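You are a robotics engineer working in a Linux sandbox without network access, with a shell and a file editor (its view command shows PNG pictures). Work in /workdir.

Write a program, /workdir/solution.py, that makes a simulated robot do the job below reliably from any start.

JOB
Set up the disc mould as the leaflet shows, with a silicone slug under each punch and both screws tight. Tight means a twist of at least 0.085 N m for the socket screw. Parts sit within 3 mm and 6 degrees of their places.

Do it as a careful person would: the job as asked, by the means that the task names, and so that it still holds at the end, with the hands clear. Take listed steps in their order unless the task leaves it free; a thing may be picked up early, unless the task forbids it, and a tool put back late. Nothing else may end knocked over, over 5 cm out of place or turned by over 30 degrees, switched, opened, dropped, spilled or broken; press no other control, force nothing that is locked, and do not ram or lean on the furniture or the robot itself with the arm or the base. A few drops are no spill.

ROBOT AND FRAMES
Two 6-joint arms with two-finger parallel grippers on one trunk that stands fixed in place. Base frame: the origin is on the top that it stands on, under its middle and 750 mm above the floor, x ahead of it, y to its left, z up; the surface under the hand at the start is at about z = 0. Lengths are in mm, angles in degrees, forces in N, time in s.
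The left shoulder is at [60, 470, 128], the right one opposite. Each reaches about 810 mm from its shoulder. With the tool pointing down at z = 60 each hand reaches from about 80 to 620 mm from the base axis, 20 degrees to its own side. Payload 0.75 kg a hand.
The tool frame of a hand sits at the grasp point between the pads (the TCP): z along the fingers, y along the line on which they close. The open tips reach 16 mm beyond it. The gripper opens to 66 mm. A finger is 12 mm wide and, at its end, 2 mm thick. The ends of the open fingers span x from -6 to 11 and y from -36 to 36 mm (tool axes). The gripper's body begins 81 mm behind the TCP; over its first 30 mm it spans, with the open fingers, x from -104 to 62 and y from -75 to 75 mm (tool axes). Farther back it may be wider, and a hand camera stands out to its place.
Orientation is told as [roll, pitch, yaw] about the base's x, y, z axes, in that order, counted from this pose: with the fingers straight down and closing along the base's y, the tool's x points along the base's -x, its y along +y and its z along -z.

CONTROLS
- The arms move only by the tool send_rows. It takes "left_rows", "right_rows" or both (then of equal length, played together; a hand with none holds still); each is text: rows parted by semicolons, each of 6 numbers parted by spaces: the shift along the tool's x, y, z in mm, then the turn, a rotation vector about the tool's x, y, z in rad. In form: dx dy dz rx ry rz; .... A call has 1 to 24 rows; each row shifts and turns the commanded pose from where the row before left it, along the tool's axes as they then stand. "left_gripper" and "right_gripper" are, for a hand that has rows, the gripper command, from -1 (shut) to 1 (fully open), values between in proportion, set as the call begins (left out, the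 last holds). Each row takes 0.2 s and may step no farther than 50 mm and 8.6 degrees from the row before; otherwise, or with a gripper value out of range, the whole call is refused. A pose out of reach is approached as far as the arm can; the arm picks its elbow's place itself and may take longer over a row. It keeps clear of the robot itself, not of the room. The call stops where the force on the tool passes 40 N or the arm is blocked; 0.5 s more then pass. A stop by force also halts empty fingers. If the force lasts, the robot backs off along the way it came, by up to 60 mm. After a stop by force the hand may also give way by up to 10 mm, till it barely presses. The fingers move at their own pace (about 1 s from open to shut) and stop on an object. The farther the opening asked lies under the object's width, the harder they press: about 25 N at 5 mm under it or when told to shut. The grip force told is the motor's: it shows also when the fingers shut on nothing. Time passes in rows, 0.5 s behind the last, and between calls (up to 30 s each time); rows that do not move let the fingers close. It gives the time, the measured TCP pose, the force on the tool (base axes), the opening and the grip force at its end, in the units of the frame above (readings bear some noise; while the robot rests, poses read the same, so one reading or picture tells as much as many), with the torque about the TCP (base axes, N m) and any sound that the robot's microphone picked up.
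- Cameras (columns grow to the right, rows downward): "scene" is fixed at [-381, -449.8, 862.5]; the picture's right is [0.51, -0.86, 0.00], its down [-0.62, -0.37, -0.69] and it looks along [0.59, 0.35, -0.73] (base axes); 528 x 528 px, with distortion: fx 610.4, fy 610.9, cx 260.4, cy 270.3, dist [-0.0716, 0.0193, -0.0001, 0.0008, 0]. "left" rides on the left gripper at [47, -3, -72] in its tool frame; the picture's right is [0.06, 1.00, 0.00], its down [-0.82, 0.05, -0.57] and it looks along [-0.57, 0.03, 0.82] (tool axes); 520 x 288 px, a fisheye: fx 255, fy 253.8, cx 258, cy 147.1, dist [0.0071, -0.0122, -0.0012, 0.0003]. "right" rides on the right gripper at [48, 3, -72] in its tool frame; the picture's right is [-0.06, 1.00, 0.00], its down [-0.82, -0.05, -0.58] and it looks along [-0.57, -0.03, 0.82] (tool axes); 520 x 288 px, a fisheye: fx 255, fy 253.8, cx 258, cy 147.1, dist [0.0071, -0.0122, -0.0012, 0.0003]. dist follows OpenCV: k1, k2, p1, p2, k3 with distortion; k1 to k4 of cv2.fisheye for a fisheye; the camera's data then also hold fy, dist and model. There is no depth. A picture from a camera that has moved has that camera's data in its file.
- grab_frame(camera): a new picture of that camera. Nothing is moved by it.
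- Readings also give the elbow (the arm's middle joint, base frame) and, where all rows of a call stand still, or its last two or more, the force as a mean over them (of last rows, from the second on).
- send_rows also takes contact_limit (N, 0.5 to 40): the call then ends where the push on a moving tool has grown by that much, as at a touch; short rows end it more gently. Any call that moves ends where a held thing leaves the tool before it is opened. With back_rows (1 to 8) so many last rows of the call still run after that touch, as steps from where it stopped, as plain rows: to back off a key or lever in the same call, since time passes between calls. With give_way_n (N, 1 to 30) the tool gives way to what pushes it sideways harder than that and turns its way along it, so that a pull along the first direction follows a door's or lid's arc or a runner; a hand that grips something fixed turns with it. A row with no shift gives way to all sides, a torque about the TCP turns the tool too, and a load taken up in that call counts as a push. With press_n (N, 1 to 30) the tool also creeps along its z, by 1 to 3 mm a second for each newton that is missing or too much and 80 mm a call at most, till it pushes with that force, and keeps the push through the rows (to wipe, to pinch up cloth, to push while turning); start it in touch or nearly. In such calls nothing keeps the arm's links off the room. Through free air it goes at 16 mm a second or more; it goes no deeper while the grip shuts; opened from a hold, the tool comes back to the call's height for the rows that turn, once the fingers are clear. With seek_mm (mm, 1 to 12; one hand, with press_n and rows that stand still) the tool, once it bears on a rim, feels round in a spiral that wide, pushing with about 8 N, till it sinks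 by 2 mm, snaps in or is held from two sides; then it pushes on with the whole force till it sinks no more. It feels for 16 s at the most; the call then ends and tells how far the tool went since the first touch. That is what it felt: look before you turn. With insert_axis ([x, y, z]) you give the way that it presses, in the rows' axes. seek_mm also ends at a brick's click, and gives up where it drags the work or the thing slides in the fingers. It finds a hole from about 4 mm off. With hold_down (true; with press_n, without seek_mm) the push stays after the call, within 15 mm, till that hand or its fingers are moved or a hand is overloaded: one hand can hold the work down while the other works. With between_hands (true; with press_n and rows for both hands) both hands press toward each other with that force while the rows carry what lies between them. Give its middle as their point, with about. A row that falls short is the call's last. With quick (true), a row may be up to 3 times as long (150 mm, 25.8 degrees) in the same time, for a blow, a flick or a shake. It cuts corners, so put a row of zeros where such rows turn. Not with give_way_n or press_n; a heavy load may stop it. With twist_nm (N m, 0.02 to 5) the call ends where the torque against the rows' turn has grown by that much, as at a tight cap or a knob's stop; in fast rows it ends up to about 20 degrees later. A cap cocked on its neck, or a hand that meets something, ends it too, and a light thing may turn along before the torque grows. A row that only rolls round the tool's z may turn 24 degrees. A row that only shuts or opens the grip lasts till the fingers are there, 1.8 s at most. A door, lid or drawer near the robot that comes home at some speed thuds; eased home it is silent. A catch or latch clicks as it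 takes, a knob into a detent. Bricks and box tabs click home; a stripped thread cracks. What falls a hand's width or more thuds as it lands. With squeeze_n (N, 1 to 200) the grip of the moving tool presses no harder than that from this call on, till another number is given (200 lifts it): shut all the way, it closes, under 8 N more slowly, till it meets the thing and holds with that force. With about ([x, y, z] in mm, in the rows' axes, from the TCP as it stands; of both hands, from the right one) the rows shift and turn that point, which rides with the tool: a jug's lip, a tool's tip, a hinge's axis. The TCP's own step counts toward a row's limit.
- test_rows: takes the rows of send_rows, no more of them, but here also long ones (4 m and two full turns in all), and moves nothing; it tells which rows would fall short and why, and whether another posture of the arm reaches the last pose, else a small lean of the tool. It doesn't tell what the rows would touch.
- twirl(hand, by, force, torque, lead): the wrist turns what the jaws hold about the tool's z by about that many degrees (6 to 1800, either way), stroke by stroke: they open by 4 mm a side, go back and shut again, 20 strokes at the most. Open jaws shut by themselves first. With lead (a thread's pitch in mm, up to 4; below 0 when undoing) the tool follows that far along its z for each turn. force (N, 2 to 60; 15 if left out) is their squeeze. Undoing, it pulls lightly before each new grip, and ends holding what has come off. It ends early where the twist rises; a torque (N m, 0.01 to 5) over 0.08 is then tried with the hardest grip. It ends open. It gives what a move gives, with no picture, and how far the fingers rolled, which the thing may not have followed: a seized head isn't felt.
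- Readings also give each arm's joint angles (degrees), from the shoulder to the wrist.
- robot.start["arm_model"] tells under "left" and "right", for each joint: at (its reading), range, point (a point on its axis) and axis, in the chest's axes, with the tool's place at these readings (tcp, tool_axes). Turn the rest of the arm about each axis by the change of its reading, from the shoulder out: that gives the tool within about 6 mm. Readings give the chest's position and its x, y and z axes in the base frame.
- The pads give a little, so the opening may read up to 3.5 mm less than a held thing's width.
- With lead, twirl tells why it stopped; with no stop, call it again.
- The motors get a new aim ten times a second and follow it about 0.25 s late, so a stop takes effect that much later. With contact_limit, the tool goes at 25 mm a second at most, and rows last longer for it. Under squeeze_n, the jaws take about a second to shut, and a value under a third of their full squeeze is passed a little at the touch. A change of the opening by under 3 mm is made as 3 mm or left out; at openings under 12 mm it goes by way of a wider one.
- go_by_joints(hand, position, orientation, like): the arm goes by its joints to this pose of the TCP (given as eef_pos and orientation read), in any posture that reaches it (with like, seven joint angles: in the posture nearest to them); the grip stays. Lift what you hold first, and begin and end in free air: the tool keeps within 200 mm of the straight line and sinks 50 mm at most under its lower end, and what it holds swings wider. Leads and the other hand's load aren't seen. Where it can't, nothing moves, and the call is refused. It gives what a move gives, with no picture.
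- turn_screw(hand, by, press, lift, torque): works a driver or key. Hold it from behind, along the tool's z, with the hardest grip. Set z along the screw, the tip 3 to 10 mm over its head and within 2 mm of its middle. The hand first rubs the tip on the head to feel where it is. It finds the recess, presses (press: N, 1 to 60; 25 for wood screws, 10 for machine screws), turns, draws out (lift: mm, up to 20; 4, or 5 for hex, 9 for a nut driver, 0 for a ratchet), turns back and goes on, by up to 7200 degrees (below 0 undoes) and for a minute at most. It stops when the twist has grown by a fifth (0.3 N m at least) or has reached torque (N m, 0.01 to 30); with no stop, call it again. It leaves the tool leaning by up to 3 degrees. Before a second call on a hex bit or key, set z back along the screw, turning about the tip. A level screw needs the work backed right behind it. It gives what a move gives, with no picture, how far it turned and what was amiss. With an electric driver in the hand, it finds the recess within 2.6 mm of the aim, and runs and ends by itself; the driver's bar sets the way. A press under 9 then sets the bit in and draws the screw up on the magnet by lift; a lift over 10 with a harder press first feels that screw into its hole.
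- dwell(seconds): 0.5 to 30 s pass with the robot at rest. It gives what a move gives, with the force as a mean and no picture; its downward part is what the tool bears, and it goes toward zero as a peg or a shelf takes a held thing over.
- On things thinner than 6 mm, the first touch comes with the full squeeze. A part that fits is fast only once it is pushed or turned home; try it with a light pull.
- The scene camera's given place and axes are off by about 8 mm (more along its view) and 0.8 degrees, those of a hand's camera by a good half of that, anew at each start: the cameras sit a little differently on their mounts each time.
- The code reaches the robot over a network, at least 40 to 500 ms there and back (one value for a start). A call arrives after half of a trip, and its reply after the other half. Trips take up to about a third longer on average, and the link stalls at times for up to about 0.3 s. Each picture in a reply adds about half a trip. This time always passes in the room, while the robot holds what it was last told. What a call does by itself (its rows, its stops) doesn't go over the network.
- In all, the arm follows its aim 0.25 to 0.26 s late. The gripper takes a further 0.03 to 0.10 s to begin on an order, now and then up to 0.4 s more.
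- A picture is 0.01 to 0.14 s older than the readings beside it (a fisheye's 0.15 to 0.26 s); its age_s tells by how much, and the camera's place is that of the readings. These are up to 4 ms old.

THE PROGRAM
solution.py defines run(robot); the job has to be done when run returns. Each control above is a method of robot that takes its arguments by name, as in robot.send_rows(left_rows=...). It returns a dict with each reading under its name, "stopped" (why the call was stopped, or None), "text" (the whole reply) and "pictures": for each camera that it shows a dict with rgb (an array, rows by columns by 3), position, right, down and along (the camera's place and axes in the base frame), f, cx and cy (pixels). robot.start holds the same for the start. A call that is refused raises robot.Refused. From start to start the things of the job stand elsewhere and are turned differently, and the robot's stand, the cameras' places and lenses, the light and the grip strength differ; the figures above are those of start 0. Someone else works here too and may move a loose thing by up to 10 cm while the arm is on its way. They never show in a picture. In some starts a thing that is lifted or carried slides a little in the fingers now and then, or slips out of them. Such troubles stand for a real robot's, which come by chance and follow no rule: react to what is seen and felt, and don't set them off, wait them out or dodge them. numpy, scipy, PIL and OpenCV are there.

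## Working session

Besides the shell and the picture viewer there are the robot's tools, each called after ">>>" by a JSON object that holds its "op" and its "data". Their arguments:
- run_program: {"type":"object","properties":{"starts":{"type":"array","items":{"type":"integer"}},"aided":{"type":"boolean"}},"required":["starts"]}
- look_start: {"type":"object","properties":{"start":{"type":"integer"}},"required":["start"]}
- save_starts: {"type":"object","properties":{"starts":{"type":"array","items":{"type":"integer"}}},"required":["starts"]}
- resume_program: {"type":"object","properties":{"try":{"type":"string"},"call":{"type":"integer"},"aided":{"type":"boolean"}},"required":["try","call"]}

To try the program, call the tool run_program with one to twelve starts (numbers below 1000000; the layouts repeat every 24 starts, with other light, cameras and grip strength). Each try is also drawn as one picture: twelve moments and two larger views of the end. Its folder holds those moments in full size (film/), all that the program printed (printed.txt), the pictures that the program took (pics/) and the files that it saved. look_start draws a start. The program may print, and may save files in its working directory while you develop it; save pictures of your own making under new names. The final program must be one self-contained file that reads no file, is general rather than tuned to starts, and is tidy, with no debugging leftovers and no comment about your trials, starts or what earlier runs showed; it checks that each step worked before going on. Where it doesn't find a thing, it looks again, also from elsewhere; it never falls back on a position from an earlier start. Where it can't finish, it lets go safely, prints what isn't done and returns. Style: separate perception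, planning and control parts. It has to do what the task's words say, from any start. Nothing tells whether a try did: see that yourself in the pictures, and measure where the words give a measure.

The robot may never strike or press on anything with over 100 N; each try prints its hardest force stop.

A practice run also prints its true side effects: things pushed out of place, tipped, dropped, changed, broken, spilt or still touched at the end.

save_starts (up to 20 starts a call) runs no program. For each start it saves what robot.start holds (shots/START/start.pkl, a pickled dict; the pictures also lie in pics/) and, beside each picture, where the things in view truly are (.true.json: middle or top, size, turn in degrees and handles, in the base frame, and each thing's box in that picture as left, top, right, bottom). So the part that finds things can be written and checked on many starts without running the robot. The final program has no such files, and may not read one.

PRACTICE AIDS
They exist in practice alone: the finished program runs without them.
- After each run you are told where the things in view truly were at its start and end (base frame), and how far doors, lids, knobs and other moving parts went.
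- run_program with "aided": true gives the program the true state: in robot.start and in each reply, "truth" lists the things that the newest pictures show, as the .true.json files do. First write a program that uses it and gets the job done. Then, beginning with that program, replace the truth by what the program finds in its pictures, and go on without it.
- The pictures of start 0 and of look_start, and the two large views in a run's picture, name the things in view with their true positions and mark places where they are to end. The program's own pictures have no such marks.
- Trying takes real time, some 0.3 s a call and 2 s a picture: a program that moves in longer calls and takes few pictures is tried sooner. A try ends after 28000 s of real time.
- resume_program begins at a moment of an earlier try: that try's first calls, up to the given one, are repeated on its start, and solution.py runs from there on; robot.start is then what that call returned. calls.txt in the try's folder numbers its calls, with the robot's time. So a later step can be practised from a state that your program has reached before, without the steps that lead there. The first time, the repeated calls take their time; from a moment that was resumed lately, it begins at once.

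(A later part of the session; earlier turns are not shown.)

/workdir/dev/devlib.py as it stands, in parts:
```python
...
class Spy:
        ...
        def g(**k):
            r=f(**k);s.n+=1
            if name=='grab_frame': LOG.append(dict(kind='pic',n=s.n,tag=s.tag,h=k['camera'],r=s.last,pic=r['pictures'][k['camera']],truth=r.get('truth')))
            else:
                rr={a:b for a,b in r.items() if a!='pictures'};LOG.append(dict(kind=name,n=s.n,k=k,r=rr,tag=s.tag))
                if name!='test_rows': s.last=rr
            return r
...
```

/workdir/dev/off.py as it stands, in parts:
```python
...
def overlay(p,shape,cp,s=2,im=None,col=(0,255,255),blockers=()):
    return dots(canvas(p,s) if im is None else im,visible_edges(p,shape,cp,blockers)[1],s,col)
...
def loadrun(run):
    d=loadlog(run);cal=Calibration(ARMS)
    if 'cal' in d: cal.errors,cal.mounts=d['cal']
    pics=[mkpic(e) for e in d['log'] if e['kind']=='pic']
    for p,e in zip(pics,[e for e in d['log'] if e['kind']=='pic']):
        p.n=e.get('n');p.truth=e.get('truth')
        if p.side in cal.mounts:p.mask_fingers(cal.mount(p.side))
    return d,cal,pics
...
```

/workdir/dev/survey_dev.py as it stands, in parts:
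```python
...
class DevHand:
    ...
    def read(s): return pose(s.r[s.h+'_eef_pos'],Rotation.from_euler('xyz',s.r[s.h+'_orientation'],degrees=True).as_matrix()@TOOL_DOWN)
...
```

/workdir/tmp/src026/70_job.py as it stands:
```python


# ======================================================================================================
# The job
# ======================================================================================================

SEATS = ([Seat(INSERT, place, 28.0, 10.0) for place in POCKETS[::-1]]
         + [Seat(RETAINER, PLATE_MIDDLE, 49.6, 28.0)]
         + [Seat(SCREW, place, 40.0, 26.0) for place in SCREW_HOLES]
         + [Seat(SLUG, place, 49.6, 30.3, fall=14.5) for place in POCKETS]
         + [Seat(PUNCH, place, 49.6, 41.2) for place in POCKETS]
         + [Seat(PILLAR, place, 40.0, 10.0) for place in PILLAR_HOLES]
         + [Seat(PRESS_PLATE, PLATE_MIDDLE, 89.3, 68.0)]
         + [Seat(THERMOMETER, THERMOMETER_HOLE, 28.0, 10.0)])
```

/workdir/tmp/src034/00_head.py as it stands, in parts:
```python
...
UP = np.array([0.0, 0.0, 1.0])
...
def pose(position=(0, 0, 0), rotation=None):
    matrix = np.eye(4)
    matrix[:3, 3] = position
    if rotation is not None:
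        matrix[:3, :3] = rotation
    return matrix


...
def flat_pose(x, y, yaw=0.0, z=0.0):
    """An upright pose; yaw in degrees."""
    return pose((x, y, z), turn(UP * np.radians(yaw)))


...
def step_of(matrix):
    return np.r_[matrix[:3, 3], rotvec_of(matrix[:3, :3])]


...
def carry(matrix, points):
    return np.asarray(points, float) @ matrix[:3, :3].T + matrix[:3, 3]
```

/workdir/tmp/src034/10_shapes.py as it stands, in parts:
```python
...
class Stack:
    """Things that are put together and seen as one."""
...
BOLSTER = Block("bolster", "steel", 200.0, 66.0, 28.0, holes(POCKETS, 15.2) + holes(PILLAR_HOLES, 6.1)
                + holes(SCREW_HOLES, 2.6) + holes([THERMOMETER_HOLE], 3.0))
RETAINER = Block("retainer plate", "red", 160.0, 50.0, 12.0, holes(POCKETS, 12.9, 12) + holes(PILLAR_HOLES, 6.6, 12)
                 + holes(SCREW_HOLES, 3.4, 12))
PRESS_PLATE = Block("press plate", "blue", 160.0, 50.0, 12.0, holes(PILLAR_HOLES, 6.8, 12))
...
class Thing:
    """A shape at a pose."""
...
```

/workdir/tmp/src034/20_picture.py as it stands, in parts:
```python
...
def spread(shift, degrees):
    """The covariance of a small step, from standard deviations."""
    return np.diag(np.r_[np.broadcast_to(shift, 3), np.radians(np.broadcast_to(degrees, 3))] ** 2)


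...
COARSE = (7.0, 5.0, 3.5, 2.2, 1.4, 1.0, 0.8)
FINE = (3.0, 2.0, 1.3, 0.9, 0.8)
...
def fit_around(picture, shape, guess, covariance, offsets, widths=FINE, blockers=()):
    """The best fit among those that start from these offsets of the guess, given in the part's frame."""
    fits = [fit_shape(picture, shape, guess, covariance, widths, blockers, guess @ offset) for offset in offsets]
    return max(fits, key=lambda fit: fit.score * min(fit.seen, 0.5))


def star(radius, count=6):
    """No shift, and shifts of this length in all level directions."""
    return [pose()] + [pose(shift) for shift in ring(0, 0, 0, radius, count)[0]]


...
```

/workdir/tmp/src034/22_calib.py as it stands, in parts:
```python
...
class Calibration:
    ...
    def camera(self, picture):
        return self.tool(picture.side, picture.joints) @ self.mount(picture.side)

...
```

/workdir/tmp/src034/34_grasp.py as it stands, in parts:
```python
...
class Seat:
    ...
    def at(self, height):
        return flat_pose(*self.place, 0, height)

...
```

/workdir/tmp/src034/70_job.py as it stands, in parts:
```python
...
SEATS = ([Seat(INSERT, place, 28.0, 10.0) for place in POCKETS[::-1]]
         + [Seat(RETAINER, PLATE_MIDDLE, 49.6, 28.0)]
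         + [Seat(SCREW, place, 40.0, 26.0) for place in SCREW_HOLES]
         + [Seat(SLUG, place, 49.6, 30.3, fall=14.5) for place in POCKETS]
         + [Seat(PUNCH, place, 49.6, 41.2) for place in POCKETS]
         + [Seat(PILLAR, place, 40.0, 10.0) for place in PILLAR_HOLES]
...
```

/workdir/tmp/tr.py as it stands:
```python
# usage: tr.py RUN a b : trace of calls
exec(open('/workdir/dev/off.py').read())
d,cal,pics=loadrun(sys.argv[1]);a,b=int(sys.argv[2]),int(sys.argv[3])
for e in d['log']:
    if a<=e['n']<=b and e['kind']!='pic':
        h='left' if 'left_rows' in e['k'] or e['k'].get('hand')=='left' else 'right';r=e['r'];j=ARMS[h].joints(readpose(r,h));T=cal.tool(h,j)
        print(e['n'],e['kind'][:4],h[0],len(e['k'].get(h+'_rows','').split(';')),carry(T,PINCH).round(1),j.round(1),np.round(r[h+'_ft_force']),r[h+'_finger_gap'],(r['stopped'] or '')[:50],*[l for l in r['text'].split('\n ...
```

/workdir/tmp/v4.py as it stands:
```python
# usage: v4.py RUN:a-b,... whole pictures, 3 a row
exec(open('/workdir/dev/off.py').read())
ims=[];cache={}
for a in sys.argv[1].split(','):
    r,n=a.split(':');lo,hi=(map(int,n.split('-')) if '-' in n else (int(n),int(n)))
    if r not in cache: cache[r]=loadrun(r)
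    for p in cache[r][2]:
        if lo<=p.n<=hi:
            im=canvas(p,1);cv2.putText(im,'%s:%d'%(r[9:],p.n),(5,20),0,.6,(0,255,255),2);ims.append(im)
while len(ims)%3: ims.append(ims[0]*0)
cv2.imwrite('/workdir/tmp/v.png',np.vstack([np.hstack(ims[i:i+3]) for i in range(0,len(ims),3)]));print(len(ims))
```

View /workdir/tmp/v.png

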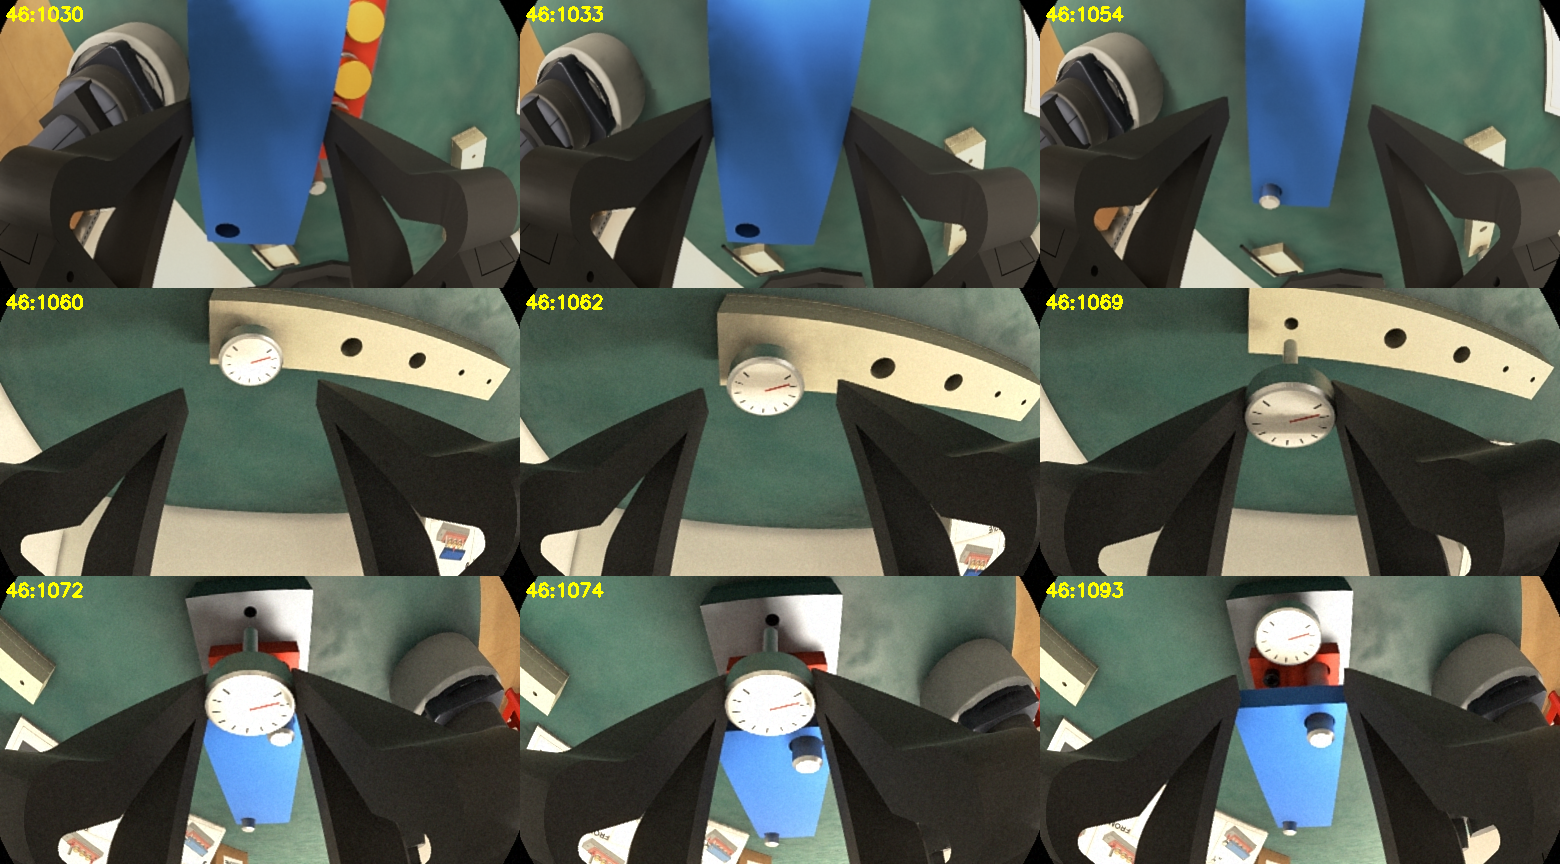

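```bash
cd /workdir && cat > tmp/pp2.py <<'E'
exec(open('/workdir/dev/off.py').read())
exec(open('/workdir/src/70_job.py').read().split('@dataclass')[0])
E=[]
for run in sorted(sum((glob.glob('/workdir/runs/%s_start*'%a) for a in sys.argv[1:]),[]),key=lambda r:int(r.split('start')[1])):
    d,cal,pics=loadrun(run.split('/')[-1])
    P=pics[-1]
    T={t['name']:t for t in P.truth};B=flat_pose(*T['mould bolster']['centre'][:2],T['mould bolster']['yaw']);tr=carry(inv(B),T['press plate']['centre'])[:2]+(12,0)
    mem=[Thing(BOLSTER,pose())]+[Thing(s.shape,s.at(s.home)) for s in SEATS if s.shape is not PRESS_PLATE];plate=Thing(PRESS_PLATE,SEATS[-2].at(68))
    cam=cal.camera(P);g=inv(cam)@d['B']
    s=run.split('/')[-1][4:]+' true '+str(tr.round(1))
    under=Stack(tuple(m for m in mem if m.shape in (BOLSTER,RETAINER)))
    f=fit_around(P,Stack(tuple(mem)),g,spread((2,2,2.5),(.35,.35,.5)),[pose(UP*z) for z in (0,-3,3)],COARSE[2:],[Thing(PRESS_PLATE,g@plate.pose)])
    pf=fit_around(P,PRESS_PLATE,f.pose@plate.pose,spread((2,2,.3),(.2,.2,1)),star(2.5),FINE)
    e=(step_of(inv(f.pose@plate.pose)@pf.pose)*[1,1,1,57,57,57])
    s+=' A %s sc %.2f %.2f pl %.2f %.2f'%(e.round(1),f.score,f.seen,pf.score,pf.seen)
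    whole=fit_around(P,Stack(tuple(mem+[plate])),g,spread((2,2,2.5),(.35,.35,.5)),[pose(UP*z) for z in (0,-3,3)],COARSE[2:])
    pf=fit_around(P,PRESS_PLATE,whole.pose@plate.pose,spread((2,2,.3),(.1,.1,1)),star(2.5),FINE)
    bl=[Thing(PRESS_PLATE,pf.pose)]+[Thing(m.shape,whole.pose@m.pose) for m in mem[1:]]
    f=fit_around(P,BOLSTER,whole.pose,spread((2,2,.3),(.1,.1,1)),star(2.5),FINE,bl)
    e2=(step_of(inv(f.pose@plate.pose)@pf.pose)*[1,1,1,57,57,57])
    s+=' B %s %.2f'%(e2[[0,1,5]].round(1),f.score);E.append([*(e[:2]-tr),*(e2[:2]-tr)])
    print(s)
print(np.mean(E,0),np.std(E,0))
E
python tmp/pp2.py 031 034
```

```text
start13 true [0.4 1.4] A [ 1.8  0.4  0.5  0.1  0.4 -0.2] sc 0.54 0.35 pl 0.87 0.94 B [ 0.1  1.4 -0.7] 0.88
start14 true [ 1.8 -0.4] A [ 0.7  0.3 -0.   0.  -0.1 -0.1] sc 0.68 0.37 pl 0.90 0.95 B [0.6 0.3 0. ] 0.95
start15 true [ 1.1 -2.4] A [ 0.4 -0.8  0.2 -0.1  0.1 -0.2] sc 0.59 0.36 pl 0.88 0.93 B [ 0.5 -1.   0.1] 0.95
start16 true [0.8 0.1] A [ 0.4  0.2  0.  -0.  -0.  -0.2] sc 0.70 0.35 pl 0.90 0.95 B [ 0.4  0.2 -0.2] 0.92
start41 true [-0.1 -0.5] A [-0.1 -0.5  0.1 -0.  -0.  -0.3] sc 0.70 0.36 pl 0.90 0.94 B [ 0.  -0.6 -0.1] 0.91
start42 true [ 1.6 -0.7] A [ 0.9  0.1  0.2 -0.  -0.   0.3] sc 0.61 0.37 pl 0.90 0.93 B [ 0.7 -0.1  0.3] 0.94
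start43 true [ 1.3 -1.1] A [ 1.4 -0.5  0.  -0.  -0.  -0.4] sc 0.50 0.23 pl 0.88 0.49 B [ 0.6 -0.2 -0.5] 0.84
start44 true [1.2 0.4] A [ 1.   0.4  0.4 -0.   0.1 -0. ] sc 0.53 0.37 pl 0.87 0.93 B [ 0.8  0.6 -0.4] 0.81
start45 true [1.3 1. ] A [ 1.4  0.4  0.4 -0.   0.1  0. ] sc 0.55 0.37 pl 0.89 0.92 B [ 1.   0.4 -0.2] 0.85
start46 true [1.8 3. ] A [1.6 1.  0.4 0.1 0.1 0.2] sc 0.67 0.36 pl 0.89 0.95 B [ 1.7  1.  -0.3] 0.89
start47 true [ 3.  -0.7] A [ 2.1  0.   0.3 -0.   0.1 -0.3] sc 0.63 0.37 pl 0.89 0.92 B [ 1.3  0.1 -0.2] 0.84
start48 true [-0. -1.] A [-0.2 -0.7  0.5 -0.   0.1 -0.2] sc 0.70 0.36 pl 0.87 0.95 B [ 0.2 -0.6 -0. ] 0.88
start49 true [ 1.  -0.6] A [ 0.2 -0.   0.  -0.  -0.1 -0.4] sc 0.58 0.36 pl 0.90 0.95 B [ 0.2 -0.3 -0.3] 0.95
start50 true [ 1.8 -0.4] A [1.9 0.1 0.2 0.  0.1 0. ] sc 0.57 0.36 pl 0.90 0.93 B [ 1.2 -0.2  0.2] 0.88
start51 true [-1.5 -1.4] A [-1.5 -0.6 -0.3 -0.1  0.1 -0.4] sc 0.66 0.38 pl 0.90 0.97 B [-1.  -0.8 -0.2] 0.93
start52 true [1.8 0.3] A [ 1.3 -0.2  0.3 -0.   0.  -0.1] sc 0.58 0.37 pl 0.90 0.94 B [ 0.9 -0.2 -0.2] 0.92
[-0.25  0.16 -0.5   0.18] [0.57 0.82 0.51 0.72]
```

```bash
cd /workdir && cat > tmp/pp2.py <<'E'
exec(open('/workdir/dev/off.py').read())
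exec(open('/workdir/src/70_job.py').read().split('@dataclass')[0])
E=[];ims=[]
for run in sorted(sum((glob.glob('/workdir/runs/%s_start*'%a) for a in sys.argv[1:]),[]),key=lambda r:int(r.split('start')[1])):
    d,cal,pics=loadrun(run.split('/')[-1])
    P=pics[-1]
    T={t['name']:t for t in P.truth};B=flat_pose(*T['mould bolster']['centre'][:2],T['mould bolster']['yaw']);tr=carry(inv(B),T['press plate']['centre'])[:2]+(12,0)
    mem=[Thing(BOLSTER,pose())]+[Thing(s.shape,s.at(s.home)) for s in SEATS if s.shape is not PRESS_PLATE];plate=Thing(PRESS_PLATE,SEATS[-2].at(68))
    cam=cal.camera(P);g=inv(cam)@d['B']
    s=run.split('/')[-1][4:]+' true '+str(tr.round(1));row=[]
    for tilt in (.05,.35):
        pf=fit_around(P,PRESS_PLATE,g@plate.pose,spread((3,3,2.5),(tilt,tilt,1)),star(3),COARSE[2:])
        m=pf.pose@inv(plate.pose)
        bl=[Thing(PRESS_PLATE,pf.pose)]+[Thing(k.shape,m@k.pose) for k in mem[1:]]
        f=fit_around(P,BOLSTER,m,spread((3,3,.3),(.05,.05,1)),star(3),FINE,bl)
        e=(step_of(inv(f.pose@plate.pose)@pf.pose)*[1,1,1,57,57,57])
        s+=' | %s %.2f %.2f pl %s'%(e[[0,1,2,5]].round(1),f.score,f.seen,(step_of(inv(g@plate.pose)@pf.pose)*[1,1,1,57,57,57])[2:5].round(1));row+=[*(e[:2]-tr)]
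    print(s);E.append(row)
    if run[-2:] in('46','47','15','42'): ims.append(overlay(P,BOLSTER,f.pose,3,overlay(P,PRESS_PLATE,pf.pose,3),(0,0,255),bl)[:,480:1080])
print(np.mean(E,0),np.std(E,0));cv2.imwrite('/workdir/tmp/v.png',np.hstack(ims[:3]))
E
python tmp/pp2.py 031 034
```

```text
start13 true [0.4 1.4] | [ 0.3  1.6 -0.1 -0.7] 0.91 0.14 pl [-0.4  0.  -0. ] | [ 0.3  1.6 -0.1 -0.7] 0.91 0.14 pl [-0.4  0.   0. ]
start14 true [ 1.8 -0.4] | [ 0.9  0.4 -0.1  0. ] 0.97 0.14 pl [-0.1  0.  -0. ] | [ 1.   0.4 -0.1  0. ] 0.97 0.14 pl [-0.1  0.1 -0. ]
start15 true [ 1.1 -2.4] | [ 0.9 -1.9 -0.  -0.1] 0.98 0.14 pl [ 0.4 -0.   0. ] | [ 0.7 -1.9 -0.1 -0.1] 0.97 0.14 pl [ 0.3 -0.   0.1]
start16 true [0.8 0.1] | [ 0.7  0.1 -0.1 -0.2] 0.94 0.13 pl [-0.1 -0.   0. ] | [ 0.6  0.  -0.1 -0.2] 0.93 0.13 pl [-0.1 -0.   0.1]
start41 true [-0.1 -0.5] | [ 0.1 -0.7 -0.1 -0. ] 0.92 0.15 pl [-0.5 -0.  -0. ] | [ 0.2 -0.7 -0.1 -0.1] 0.92 0.15 pl [-0.4 -0.1 -0. ]
start42 true [ 1.6 -0.7] | [ 1.4  0.3 -0.   0.3] 0.98 0.15 pl [-0.1 -0.   0. ] | [ 1.2  0.2 -0.1  0.3] 0.97 0.15 pl [-0.2 -0.1  0.1]
start43 true [ 1.3 -1.1] | [ 1.7 -1.3  0.  -0.3] 0.87 0.12 pl [ 0.5 -0.  -0. ] | [ 1.9 -1.2  0.  -0.3] 0.86 0.12 pl [ 0.5 -0.  -0.1]
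start44 true [1.2 0.4] | [ 1.4  0.5 -0.1 -0.4] 0.84 0.14 pl [ 0.1 -0.   0. ] | [ 1.3  0.4 -0.1 -0.4] 0.84 0.14 pl [ 0.1 -0.1  0.1]
start45 true [1.3 1. ] | [ 1.6  0.4 -0.1 -0.3] 0.90 0.15 pl [-0.1  0.   0. ] | [ 1.6  0.4 -0.1 -0.3] 0.90 0.15 pl [-0.1  0.   0. ]
start46 true [1.8 3. ] | [ 1.7  2.  -0.1 -0.1] 0.93 0.14 pl [-0. -0. -0.] | [ 1.8  1.9 -0.1 -0.1] 0.94 0.14 pl [ 0.  -0.  -0.1]
start47 true [ 3.  -0.7] | [ 2.3  0.1 -0.1 -0.4] 0.97 0.15 pl [-0.2 -0.  -0. ] | [ 2.4  0.1 -0.1 -0.4] 0.97 0.15 pl [-0.1 -0.1 -0. ]
start48 true [-0. -1.] | [ 0.7 -0.7  0.   0. ] 0.89 0.14 pl [ 0.5 -0.   0. ] | [ 0.4 -0.9 -0.   0. ] 0.89 0.14 pl [ 0.3 -0.2  0.2]
start49 true [ 1.  -0.6] | [ 0.4 -1.  -0.1 -0.5] 0.96 0.13 pl [-0.8  0.   0. ] | [ 0.4 -0.9 -0.1 -0.5] 0.96 0.13 pl [-0.8  0.2  0. ]
start50 true [ 1.8 -0.4] | [ 1.9 -0.4 -0.1  0.2] 0.96 0.13 pl [-0.9  0.  -0. ] | [ 2.  -0.3 -0.1  0.2] 0.96 0.13 pl [-0.8  0.1 -0.1]
start51 true [-1.5 -1.4] | [-1.3 -1.6 -0.  -0.3] 0.95 0.15 pl [0.2 0.  0. ] | [-1.6 -1.6 -0.1 -0.3] 0.95 0.15 pl [0.1 0.  0.2]
start52 true [1.8 0.3] | [ 1.4 -0.6 -0.1 -0.3] 0.96 0.15 pl [-0.1  0.  -0. ] | [ 1.4 -0.6 -0.1 -0.3] 0.96 0.15 pl [-0.  0. -0.]
[-0.07 -0.   -0.11 -0.01] [0.41 0.55 0.39 0.54]
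```

```bash
cd /workdir && awk '$1>=700 && $1<=800' runs/034_start44/notes.txt | grep -v "gap " | cut -c1-170 | head -60; python tmp/v4.py 034_start44:730-762
```

```text
 701   spare slug 0.83 1.00 [ 0.22 -0.04 -0.1  -0.    0.03  0.  ]
 709   shut 14.6 33.2 [-0.13  1.39 -0.03]
 711   held 0.52 0.53 [-0.39 -0.01  0.24 -0.06 -0.18 -0.  ] slid 0.73 [-1.86 -0.04  2.74 -0.21  9.19 -0.04] 14.6 ADOPT
 714   held 0.60 0.52 [-0.3   0.07 -0.32  0.05 -0.68 -0.03] slid 0.67 [-1.81 -0.04  3.74  0.24  2.41 -0.07] 14.6 
 714   group bolster 0.76 0.45 [-0.41  1.25  0.11  0.09 -0.12  0.13]
 714   target 0.67 0.38 [-0.16  0.28 -0.04]
 716   held 0.58 0.52 [-0.09  0.08 -0.21 -0.05  0.31 -0.  ] slid 0.74 [ 1.65  0.06 -2.22 -0.01 -8.73 -0.03] 14.6 
 716   group bolster 0.76 0.43 [-0.16 -0.06 -0.29  0.34  0.18  0.1 ]
 716   target 0.65 0.30 [ 0.21 -0.02 -0.04]
 716   peck (0, 0) [-0.33  0.34  9.32 -0.56  0.15 -0.43]
 731      sunk 0.3 lag 4.2 3.8
 731   sunk to 43.1
 735   group bolster 0.78 0.52 [-0.64  1.44  0.32  0.13  0.14  0.22]
 735   judge slug 0.00
 738   group bolster 0.78 0.60 [-1.19  1.66 -0.72 -0.01  0.14  0.42]
 738   judge slug 0.08
 741   group bolster 0.84 0.61 [-0.98  2.52 -1.31  0.45  0.35  0.51]
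 741   judge slug 0.00
 744   group bolster 0.79 0.53 [-1.17  1.59 -0.98 -0.16  0.21  0.41]
 744   judge slug 0.00
 747   group bolster 0.74 0.54 [-1.    0.91 -1.04 -0.17  0.15  0.21]
 747   judge slug 0.09
 747   cocked 0.30 0.67 [ 2.78 -1.18 16.9   3.06  5.57 -0.  ]
 747   cocked 0.93 1.00 [ 1.51 -0.79 20.47  6.24  7.95  0.  ]
 747  take slug right 0 180 [168.33  24.1   50.16] 10
 758   shut 0.0 22.7 [ 1.11  1.59 -0.27]
 758 TROUBLE Absent the fingers have missed the slug
 758 == set in the slug at (-48.0, 0.0) recover
 761 == set in the slug at (-48.0, 0.0) 
 764   group bolster 0.79 0.58 [-0.67  1.66 -0.81  0.11  0.14  0.41]
 764   judge slug 0.12
 767   group bolster 0.84 0.61 [-0.99  2.22 -1.21  0.51  0.37  0.36]
 767   judge slug 0.00
 770   group bolster 0.78 0.55 [-1.32  1.75 -0.95  0.04  0.16  0.45]
 770   judge slug 0.00
 773   group bolster 0.75 0.52 [-0.88  0.91 -1.02 -0.21  0.1   0.25]
 773   judge slug 0.09
 773   cocked 0.93 1.00 [ 1.47 -0.71 20.58  6.47  8.04  0.  ]
 773  take slug right 0 180 [168.51  23.65  50.18] 10
 779   shut 0.0 25.8 [ 0.02 -0.23  0.35]
 779 TROUBLE Absent the fingers have missed the slug
 779 == set in the slug at (-48.0, 0.0) recover
 782 == set in the slug at (-48.0, 0.0) 
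 785   group bolster 0.78 0.58 [-0.88  1.71 -0.34  0.06  0.04  0.36]
 785   judge slug 0.05
 788   group bolster 0.85 0.61 [-1.14  2.14 -1.29  0.51  0.31  0.32]
 788   judge slug 0.00
 791   group bolster 0.79 0.55 [-1.4   1.64 -1.16 -0.01  0.29  0.39]
 791   judge slug 0.00
 794   group bolster 0.76 0.52 [-0.83  1.11 -0.91 -0.12  0.18  0.22]
 794   judge slug 0.02
 794   cocked 0.95 0.74 [ 2.23 -1.3  20.83  3.89  4.25  0.  ]
 794  take slug right 0 75 [168.12  22.54  50.79] 0
 800   shut 0.0 26.0 [ 0.5   0.29 -0.18]
 800 TROUBLE Absent the fingers have missed the slug
 800 == set in the slug at (-48.0, 0.0) recover
6
```

View /workdir/tmp/v.png

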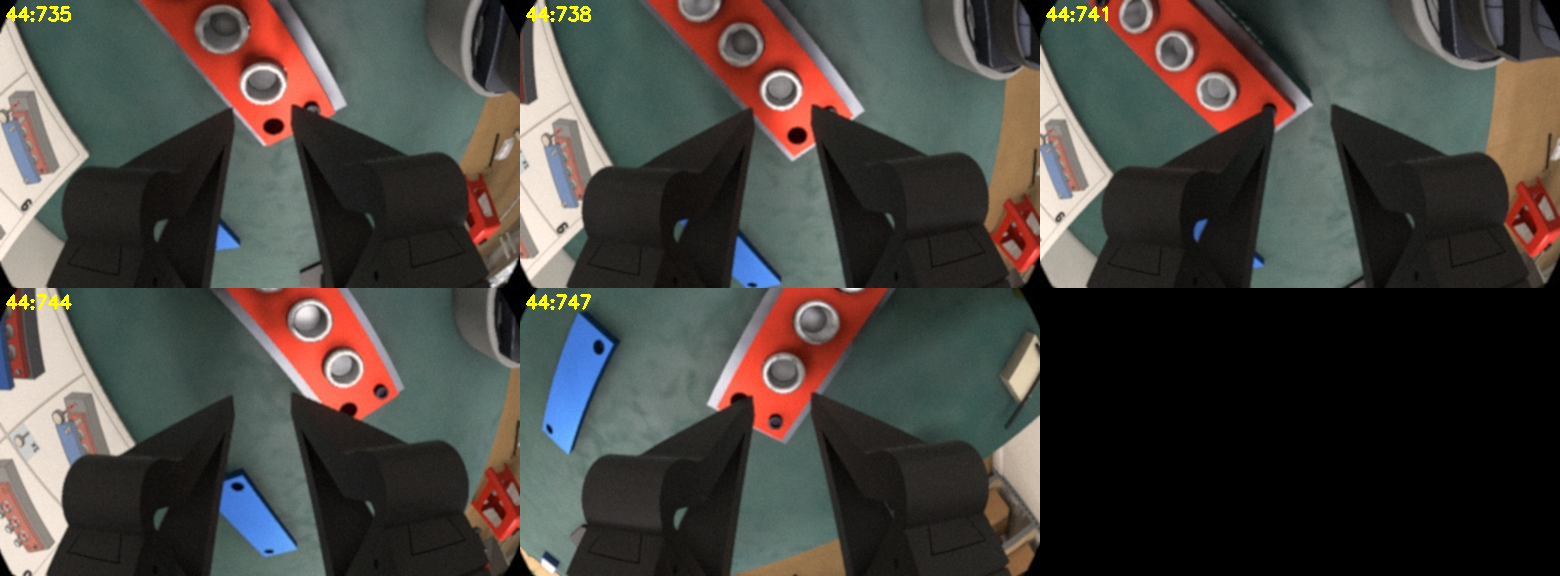

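```bash
cd /workdir && grep -H "cocked" runs/03[134]_start*/notes.txt | awk '$3>0.6' | cut -c6-120 | head -50; grep -h "judge slug" runs/03[14]_start*/notes.txt | awk '{print $4}' | sort -n | tr '\n' ' '
```

```text
033_start1/notes.txt: 318   cocked 0.55 0.90 [  2.73  -0.29   2.83   0.27 -12.25   0.02]
033_start1/notes.txt: 318   cocked 0.28 0.82 [-1.8   2.11  2.34  4.42  2.    0.02]
033_start1/notes.txt: 318   cocked 0.34 0.80 [-0.51 -0.24  2.74  2.88  0.74  0.01]
033_start1/notes.txt: 318   cocked 0.31 0.82 [ 0.74 -0.78  0.86  0.06 -1.53  0.  ]
033_start1/notes.txt: 404   cocked 0.52 0.87 [  2.64  -0.47   2.55   0.26 -11.92   0.04]
033_start1/notes.txt: 404   cocked 0.27 0.82 [ 0.13  1.15  2.79  1.26 -4.02  0.  ]
033_start1/notes.txt: 404   cocked 0.34 0.88 [-0.35 -1.06 20.72  5.37  6.23 -0.  ]
033_start1/notes.txt: 404   cocked 0.37 0.62 [-0.51 -0.24 -1.72  6.87 -1.51  0.  ]
033_start17/notes.txt: 529   cocked 0.70 1.00 [  2.43  -0.47   6.05  -2.21 -11.69   0.  ]
033_start17/notes.txt: 529   cocked 0.32 0.71 [-2.32  0.33  2.46 -9.88  2.31 -0.02]
033_start17/notes.txt: 529   cocked 0.38 0.83 [-1.19  0.64  4.23 10.63 -4.75  0.  ]
033_start17/notes.txt: 529   cocked 0.68 1.00 [ 1.54  2.19  5.49 11.28 -6.8   0.  ]
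033_start17/notes.txt: 642   cocked 0.69 1.00 [  2.28  -0.38   6.39  -1.9  -11.65   0.01]
033_start17/notes.txt: 642   cocked 0.33 0.78 [ -2.03   0.04   3.65 -11.12   1.22  -0.01]
033_start17/notes.txt: 642   cocked 0.36 0.84 [-1.41 -0.16  5.79  9.24 -5.46  0.01]
033_start17/notes.txt: 642   cocked 0.66 1.00 [ 1.46  2.02  6.08 11.19 -6.55 -0.  ]
033_start17/notes.txt: 767   cocked 0.70 1.00 [  2.26  -0.3    6.38  -1.43 -11.15   0.  ]
033_start17/notes.txt: 767   cocked 0.33 0.82 [ -1.83   0.39   4.99 -11.08   0.18   0.01]
033_start17/notes.txt: 767   cocked 0.40 0.83 [-1.43  0.54  4.06  9.91 -4.44 -0.  ]
033_start17/notes.txt: 767   cocked 0.66 1.00 [ 1.46  2.08  5.96 11.39 -6.26  0.  ]
033_start17/notes.txt: 892   cocked 0.67 1.00 [  2.2   -0.31   6.31  -1.69 -10.52   0.  ]
033_start17/notes.txt: 892   cocked 0.34 0.83 [ -1.9    0.03   5.27 -12.25   0.09  -0.01]
033_start17/notes.txt: 892   cocked 0.37 0.84 [ 0.88  1.88  4.47  9.49 -5.4   0.01]
033_start17/notes.txt: 892   cocked 0.66 1.00 [ 1.52  2.11  5.84 11.22 -6.79 -0.  ]
033_start18/notes.txt: 578   cocked 0.30 0.73 [-0.21  1.68 13.7  -6.58 -1.96  0.01]
033_start18/notes.txt: 578   cocked 0.29 0.64 [ 0.81  0.95  1.45 -2.53  3.53 -0.  ]
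033_start18/notes.txt: 578   cocked 0.30 0.68 [ 0.48 -0.59  8.03  3.23 -2.12 -0.  ]
033_start18/notes.txt: 578   cocked 0.30 0.73 [ 0.77 -0.3  12.72  0.26  4.4   0.01]
033_start18/notes.txt: 801   cocked 0.30 0.83 [-0.54 -0.65 -1.08  1.93  1.66  0.01]
033_start18/notes.txt: 801   cocked 0.30 0.64 [ 0.54  0.26  0.83 -2.74  3.6   0.  ]
033_start18/notes.txt: 801   cocked 0.30 0.46 [ 0.44 -0.36 -4.9  -0.67  2.3  -0.  ]
033_start18/notes.txt: 801   cocked 0.30 0.83 [-0.71  0.75  0.17 -4.61  2.58 -0.  ]
033_start18/notes.txt: 914   cocked 0.30 0.81 [-0.54 -0.33  0.8   2.79  1.68  0.  ]
033_start18/notes.txt: 914   cocked 0.30 0.64 [ 1.22  0.13  1.21 -2.63  4.56 -0.  ]
033_start18/notes.txt: 914   cocked 0.27 0.67 [ 0.03 -0.98 -2.03 -1.44  4.58 -0.  ]
033_start18/notes.txt: 914   cocked 0.30 0.81 [-0.59  1.07 -0.03 -3.65  2.39 -0.  ]
033_start19/notes.txt:1940   cocked 0.78 0.87 [-0.47 -1.78 -0.52  1.3  -1.99 -0.  ]
033_start20/notes.txt: 895   cocked 0.30 0.81 [-0.83 -0.5  -1.28  3.37  1.17  0.  ]
033_start20/notes.txt: 895   cocked 0.28 0.64 [-0.65  0.06  0.34 -2.22 -3.47  0.  ]
033_start20/notes.txt: 895   cocked 0.24 0.64 [-0.19  0.21 -1.36  0.19  1.7  -0.  ]
033_start20/notes.txt: 895   cocked 0.29 0.77 [-0.52  0.48  0.04 -2.49  2.15 -0.  ]
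034_start43/notes.txt:1213   cocked 0.66 0.75 [  0.22   0.12  -5.47  -3.42 -12.16  -0.  ]
034_start43/notes.txt:1213   cocked 0.67 1.00 [ 0.61 -1.32 -4.56 -6.11 -6.68 -0.04]
034_start43/notes.txt:1213   cocked 0.77 0.80 [-0.41  0.49  1.77 -1.2  -2.75 -0.  ]
034_start44/notes.txt: 747   cocked 0.30 0.67 [ 2.78 -1.18 16.9   3.06  5.57 -0.  ]
034_start44/notes.txt: 747   cocked 0.93 1.00 [ 1.51 -0.79 20.47  6.24  7.95  0.  ]
034_start44/notes.txt: 773   cocked 0.93 1.00 [ 1.47 -0.71 20.58  6.47  8.04  0.  ]
034_start44/notes.txt: 794   cocked 0.95 0.74 [ 2.23 -1.3  20.83  3.89  4.25  0.  ]
034_start44/notes.txt: 815   cocked 0.93 1.00 [ 1.55 -0.78 20.76  6.56  7.97 -0.  ]
034_start44/notes.txt: 841   cocked 0.94 0.69 [ 2.1  -1.14 20.62  4.46  5.03 -0.01]
-0.07 -0.05 0.00 0.00 0.00 0.00 0.00 0.00 0.00 0.00 0.00 0.00 0.00 0.00 0.00 0.02 0.02 0.05 0.06 0.08 0.08 0.09 0.09 0.09 0.12 0.14 0.14 0.15 0.19 0.21 0.23 0.24 0.24 0.25 0.25 0.26 0.26 0.27 0.28 0.28 0.28 0.29 0.29 0.30 0.31 0.31 0.34 0.34 0.34 0.34 0.34 0.34 0.35 0.35 0.37 0.37 0.37 0.39 0.39 0.41 0.43 0.44 0.45 0.46 0.46 0.47 0.48 0.48 0.50 0.51 0.52 0.54 0.56 0.58 0.60 
```

```bash
cd /workdir && for s in 47; do awk '$1>=745 && $1<=960' runs/034_start$s/notes.txt | grep -v "gap \|group\|target" | cut -c1-150 | head -70; done
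```

```text
 745   held 0.77 0.52 [-0.45 -0.01 -0.08 -0.11 -0.03 -0.02] slid 0.91 [  3.3    0.25  -5.65   0.42 -14.2    0.12] 14.5 
 747   held 0.77 0.52 [-0.43 -0.02 -0.09 -0.1  -0.24 -0.02] slid 0.72 [  3.48   0.84   2.35   0.63 -11.7    0.16] 14.5 
 747   peck (0, 0) [ 0.29  0.61  9.33  0.67 -0.14  0.19]
 761      sunk 1.8 lag 5.6 12.5
 761   sunk to 44.6
 765   judge slug 0.34
 765 == set in the slug at (24.0, 0.0) 
 765  take slug right -24 345 [ 162.94 -367.62    0.  ] 0
 769   spare slug 0.96 1.00 [ 1.64  0.15  0.05  0.   -0.   -0.  ]
 771   spare slug 0.92 1.00 [-0.11  0.49 -0.06  0.    0.    0.  ]
 786 TROUBLE Trouble the fingers do not get to the slug
 786 == set in the slug at (24.0, 0.0) recover
 788 == set in the slug at (24.0, 0.0) 
 788  take slug right 24 180 [ 162.94 -367.62    0.  ] 0
 793   spare slug 0.87 1.00 [ 0.89  0.33  0.   -0.03  0.06 -0.  ]
 795   spare slug 0.84 1.00 [-0.02  0.2   0.08 -0.    0.09 -0.  ]
 804   shut 26.0 0.1 [ 2.99  3.83 -1.61]
 804 TROUBLE Absent the fingers have missed the slug
 804 == set in the slug at (24.0, 0.0) recover
 806 == set in the slug at (24.0, 0.0) 
 820 astray ['0.88 3.0 63']
 820 near slug [ 163. -368.    5.] 3 (array([ 164.34, -364.22,    5.15]), 0)
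 820  take slug right -24 345 [ 164.34 -364.22    0.  ] 0
 825   spare slug 0.97 1.00 [ 0.61 -0.08  0.02  0.   -0.   -0.  ]
 827   spare slug 0.94 1.00 [-0.06  0.03 -0.05  0.    0.    0.  ]
 842 TROUBLE Trouble the fingers do not get to the slug
 842 == set in the slug at (24.0, 0.0) recover
 844 == set in the slug at (24.0, 0.0) 
 844  take slug right 24 180 [ 164.34 -364.22    0.  ] 0
 849   spare slug 0.87 1.00 [-0.47  0.1   0.05 -0.04  0.07 -0.  ]
 851   spare slug 0.81 1.00 [ 0.51  0.19  0.08 -0.02  0.11 -0.  ]
 855   shut 14.5 33.0 [-0.01  0.44 -0.68]
 857   held 0.72 0.51 [ 0.   -0.03 -0.08 -0.04 -1.04  0.02] slid 0.63 [-0.97 -0.2   3.11  0.16  1.82 -0.39] 14.5 
 857 TROUBLE Askew this grasp of the slug does not suit its seat
 857 == set in the slug at (24.0, 0.0) recover
 859  put down [ 120. -100.    0.] 0 23
 867      sunk 3.1 lag 2.6 10.3
 870 == set in the slug at (24.0, 0.0) 
 870  take slug right 0 75 [121.86 -98.73   0.  ] 0
 874   spare slug 0.87 1.00 [ 0.4   0.79 -0.02  0.02 -0.    0.  ]
 876   spare slug 0.92 1.00 [ 0.15 -0.2  -0.04  0.01  0.01  0.  ]
 883   shut 14.5 33.3 [-0.    0.07 -0.97]
 885   held 0.75 0.49 [-0.23  0.01  0.13 -0.04 -0.11  0.  ] slid 0.79 [-0.9   0.07  1.13  0.21  8.67  0.  ] 14.5 
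 885 TROUBLE Askew this grasp of the slug does not suit its seat
 885 == set in the slug at (24.0, 0.0) recover
 887  put down [ 120. -100.    0.] 0 0
 895      sunk 2.8 lag 1.8 13.6
 898 == set in the slug at (24.0, 0.0) 
 898  take slug right 0 75 [119.91 -98.41   0.  ] 0
 902   spare slug 0.91 1.00 [-0.13 -0.06 -0.04 -0.   -0.    0.  ]
 904   spare slug 0.91 1.00 [-0.12 -0.14 -0.04  0.03  0.03  0.  ]
 910   shut 14.5 32.5 [ 0.5   0.21 -0.83]
 912   held 0.85 0.49 [-0.28 -0.02  0.   -0.02 -0.12 -0.  ] slid 0.87 [-0.45 -0.07  0.31 -0.27 -0.22 -0.01] 14.5 
 912 TROUBLE Askew this grasp of the slug does not suit its seat
 912 == set in the slug at (24.0, 0.0) recover
 914  put down [ 120. -100.    0.] 0 0
 922      sunk 2.8 lag 2.1 13.4
 925 == set in the slug at (24.0, 0.0) 
 925  take slug right 0 75 [120.45 -98.86   0.  ] 0
 929   spare slug 0.91 1.00 [ 0.1  -0.14  0.03  0.03 -0.   -0.  ]
 931   spare slug 0.91 1.00 [-0.01  0.11 -0.03  0.03 -0.01  0.  ]
 937   shut 14.5 33.3 [ 0.73  1.12 -0.54]
 939   held 0.76 0.51 [-0.28 -0.03  0.13 -0.01 -0.29 -0.01] slid 0.81 [-1.17 -0.07  1.67 -0.45  8.28 -0.06] 14.5 
 942   held 0.75 0.53 [-1.28  0.1  -0.19 -0.11  0.05  0.02] slid 0.86 [  2.25   0.44  -5.93   0.63 -21.55   0.35] 14.5 
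 944   held 0.83 0.51 [-1.17  0.03 -0.22 -0.06  0.16  0.01] slid 0.85 [-1.46  0.04  0.25 -0.27 -0.17  0.03] 14.5 
 944   peck (0, 0) [ 0.03  0.87  9.97  0.09 -0.01  0.41]
 954      sunk 2.2 lag 2.3 11.2
 954   sunk to 45.0
 958   judge slug 0.37
 958 == set in the punch at (-48.0, 0.0) 
```

```bash
cd /workdir && python tmp/tr.py 034_start47 770 804; grep -n "TROUBLE\|take punch" runs/034_start52/notes.txt | cut -c1-120
```

```text
770 send r 3 [ 170.  -367.2   17.7] [ 21.  -10.3 147.4  17.7  62.9  28.2] [ 2. -1.  5.] 34.5 
772 send r 4 [ 169.4 -366.3   14.1] [ 21.4  -9.6 147.7  17.9  61.9  28.1] [ 2. -1.  4.] 34.5  right hand out of reach, approached as far as the arm can: row 2 (row 2: the arm would meet the robot's body; short by 5.0 mm and 0.0 degrees)
773 send r 1 [ 168.6 -365.4   12.4] [ 22.   -9.2 147.7  17.8  61.5  28.2] [1. 0. 5.] 34.5 
774 send r 1 [ 168.4 -365.3   11.5] [ 22.   -9.  147.8  17.9  61.3  28.1] [ 2. -0.  5.] 34.5 
775 send r 1 [ 168.3 -365.3   11.5] [ 22.   -9.  147.8  17.9  61.3  28.1] [ 1. -0.  4.] 34.5 
776 send r 1 [ 168.2 -365.4   11.4] [ 22.   -9.  147.9  17.9  61.2  28.1] [ 2. -0.  3.] 34.5 
777 send r 1 [ 168.1 -365.4   11.3] [ 22.   -9.  147.9  17.9  61.2  28.1] [ 1. -0.  4.] 34.5 
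778 send r 1 [ 168.  -365.4   11.3] [ 22.   -9.  147.9  17.9  61.2  28.1] [ 1. -0.  3.] 34.5 
779 send r 1 [ 181.  -364.2   29. ] [ 20.6 -13.6 146.5  17.6  63.4  28.5] [-1.  0. -5.] 34.5 
780 send r 1 [ 179.4 -363.5   28.1] [ 21.1 -13.  146.3  17.5  63.6  28.4] [-5. -1. -2.] 34.5 
781 send r 1 [ 176.9 -363.3   25.9] [ 21.7 -12.1 146.3  17.3  63.7  28.4] [-6. -2. -1.] 34.5 
782 send r 1 [ 175.  -362.4   24.3] [ 22.4 -11.5 146.2  17.3  63.6  28.4] [-4. -2.  2.] 34.5 
783 send r 1 [ 174.  -362.6   22. ] [ 22.5 -10.7 146.2  17.3  63.5  28.2] [-3. -2.  1.] 34.5 
784 send r 1 [ 172.9 -362.5   20.9] [ 22.7 -10.3 146.2  17.3  63.5  28.3] [-3. -1.  2.] 34.5 
785 send r 1 [ 171.8 -363.2   18.8] [ 22.6  -9.3 146.2  17.3  63.5  28.3] [-2. -1.  1.] 34.5 
786 send r 1 [ 183.8 -363.6   37.6] [ 21.  -14.  144.7  16.7  66.   28.5] [-0.  2. -5.] 34.5 
787 send r 1 [ 194.3 -364.3   56.6] [ 19.4 -18.2 143.1  16.5  68.3  28.5] [-1.  1. -5.] 34.5 
788 send r 7 [ 204.2 -368.3  125.4] [ 16.9 -27.6 135.1  15.7  81.2  30.7] [ 0.  1. -6.] 34.5 
789 send r 1 [ 204.9 -368.2  125.9] [ 16.9 -27.6 135.   15.6  81.3  30.7] [ 2.  1. -4.] 34.5 
790 go_b r 1 [ 205.3 -368.1  125.9] [ 16.9 -27.6 135.   15.6  81.1  30.7] [ 1. -0.  0.] 34.5 
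791 send r 24 [ 183.1 -367.6   44.8] [  25.1  -13.3  142.2   13.1   71.  -135.7] [1. 0. 4.] 34.5 
792 send r 5 [ 177.6 -368.    34.6] [  26.   -11.1  143.    12.9   69.7 -157.8] [3. 2. 2.] 34.5 
794 send r 3 [ 170.3 -365.6   16.6] [  27.2   -9.   145.6   14.    64.8 -158.3] [1. 1. 5.] 34.5 
796 send r 4 [ 164.4 -365.6    3.9] [  27.8   -7.4  147.5   14.8   61.3 -158.7] [ 0. -0.  4.] 34.5 
797 send r 1 [ 163.6 -366.1    3.6] [  27.9   -7.3  147.6   14.8   61.3 -158.7] [2. 1. 4.] 34.5 
798 send r 1 [ 163.2 -365.9    3.5] [  28.    -7.4  147.7   14.8   61.2 -158.7] [ 0. -0.  3.] 34.5 
799 send r 1 [ 163.2 -366.     3.4] [  27.9   -7.3  147.7   14.8   61.2 -158.7] [ 1. -1.  4.] 34.5 
800 send r 1 [ 163.2 -366.     3.4] [  27.9   -7.3  147.7   14.8   61.2 -158.7] [ 0. -1.  5.] 34.5 
801 send r 1 [ 163.2 -366.     3.4] [  27.9   -7.3  147.7   14.8   61.2 -158.7] [ 1. -0.  5.] 34.5 
802 send r 1 [ 163.2 -366.     3.4] [  28.    -7.3  147.7   14.7   61.2 -158.6] [0. 1. 6.] 34.5 
803 send r 1 [ 162.9 -365.5    3.2] [  28.3   -7.5  147.9   14.8   61.  -158.3] [-13. -11.  32.] 34.5 
804 send r 1 [ 165.2 -363.3    3.3] [  28.4   -7.9  147.9   15.    60.3 -158.3] [-3.  0.  2.] 26.0 stopped in row 1 (right hand): the force on the to
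360: 808  take punch right 0 75 [  97.68 -198.48    0.  ] 0
386: 843  take punch right 24 210 [ 111.56 -292.45    0.  ] 0
414: 880  take punch right 32 210 [ 128.55 -354.52    0.  ] 0
417: 899 TROUBLE Trouble the fingers do not get to the punch
420: 901  take punch right 32 210 [ 128.55 -354.52    0.  ] 0
423: 920 TROUBLE Trouble the fingers do not get to the punch
426: 922  take punch right 32 210 [ 128.55 -354.52    0.  ] 0
429: 940 TROUBLE Trouble the fingers do not get to the punch
432: 942  take punch right 32 210 [ 128.55 -354.52    0.  ] 0
435: 960 TROUBLE Trouble the fingers do not get to the punch
438: 962  take punch right 32 210 [ 128.55 -354.52    0.  ] 0
441: 978 TROUBLE Trouble the fingers do not get to the punch
444: 980  take punch right 32 210 [ 128.55 -354.52    0.  ] 0
```

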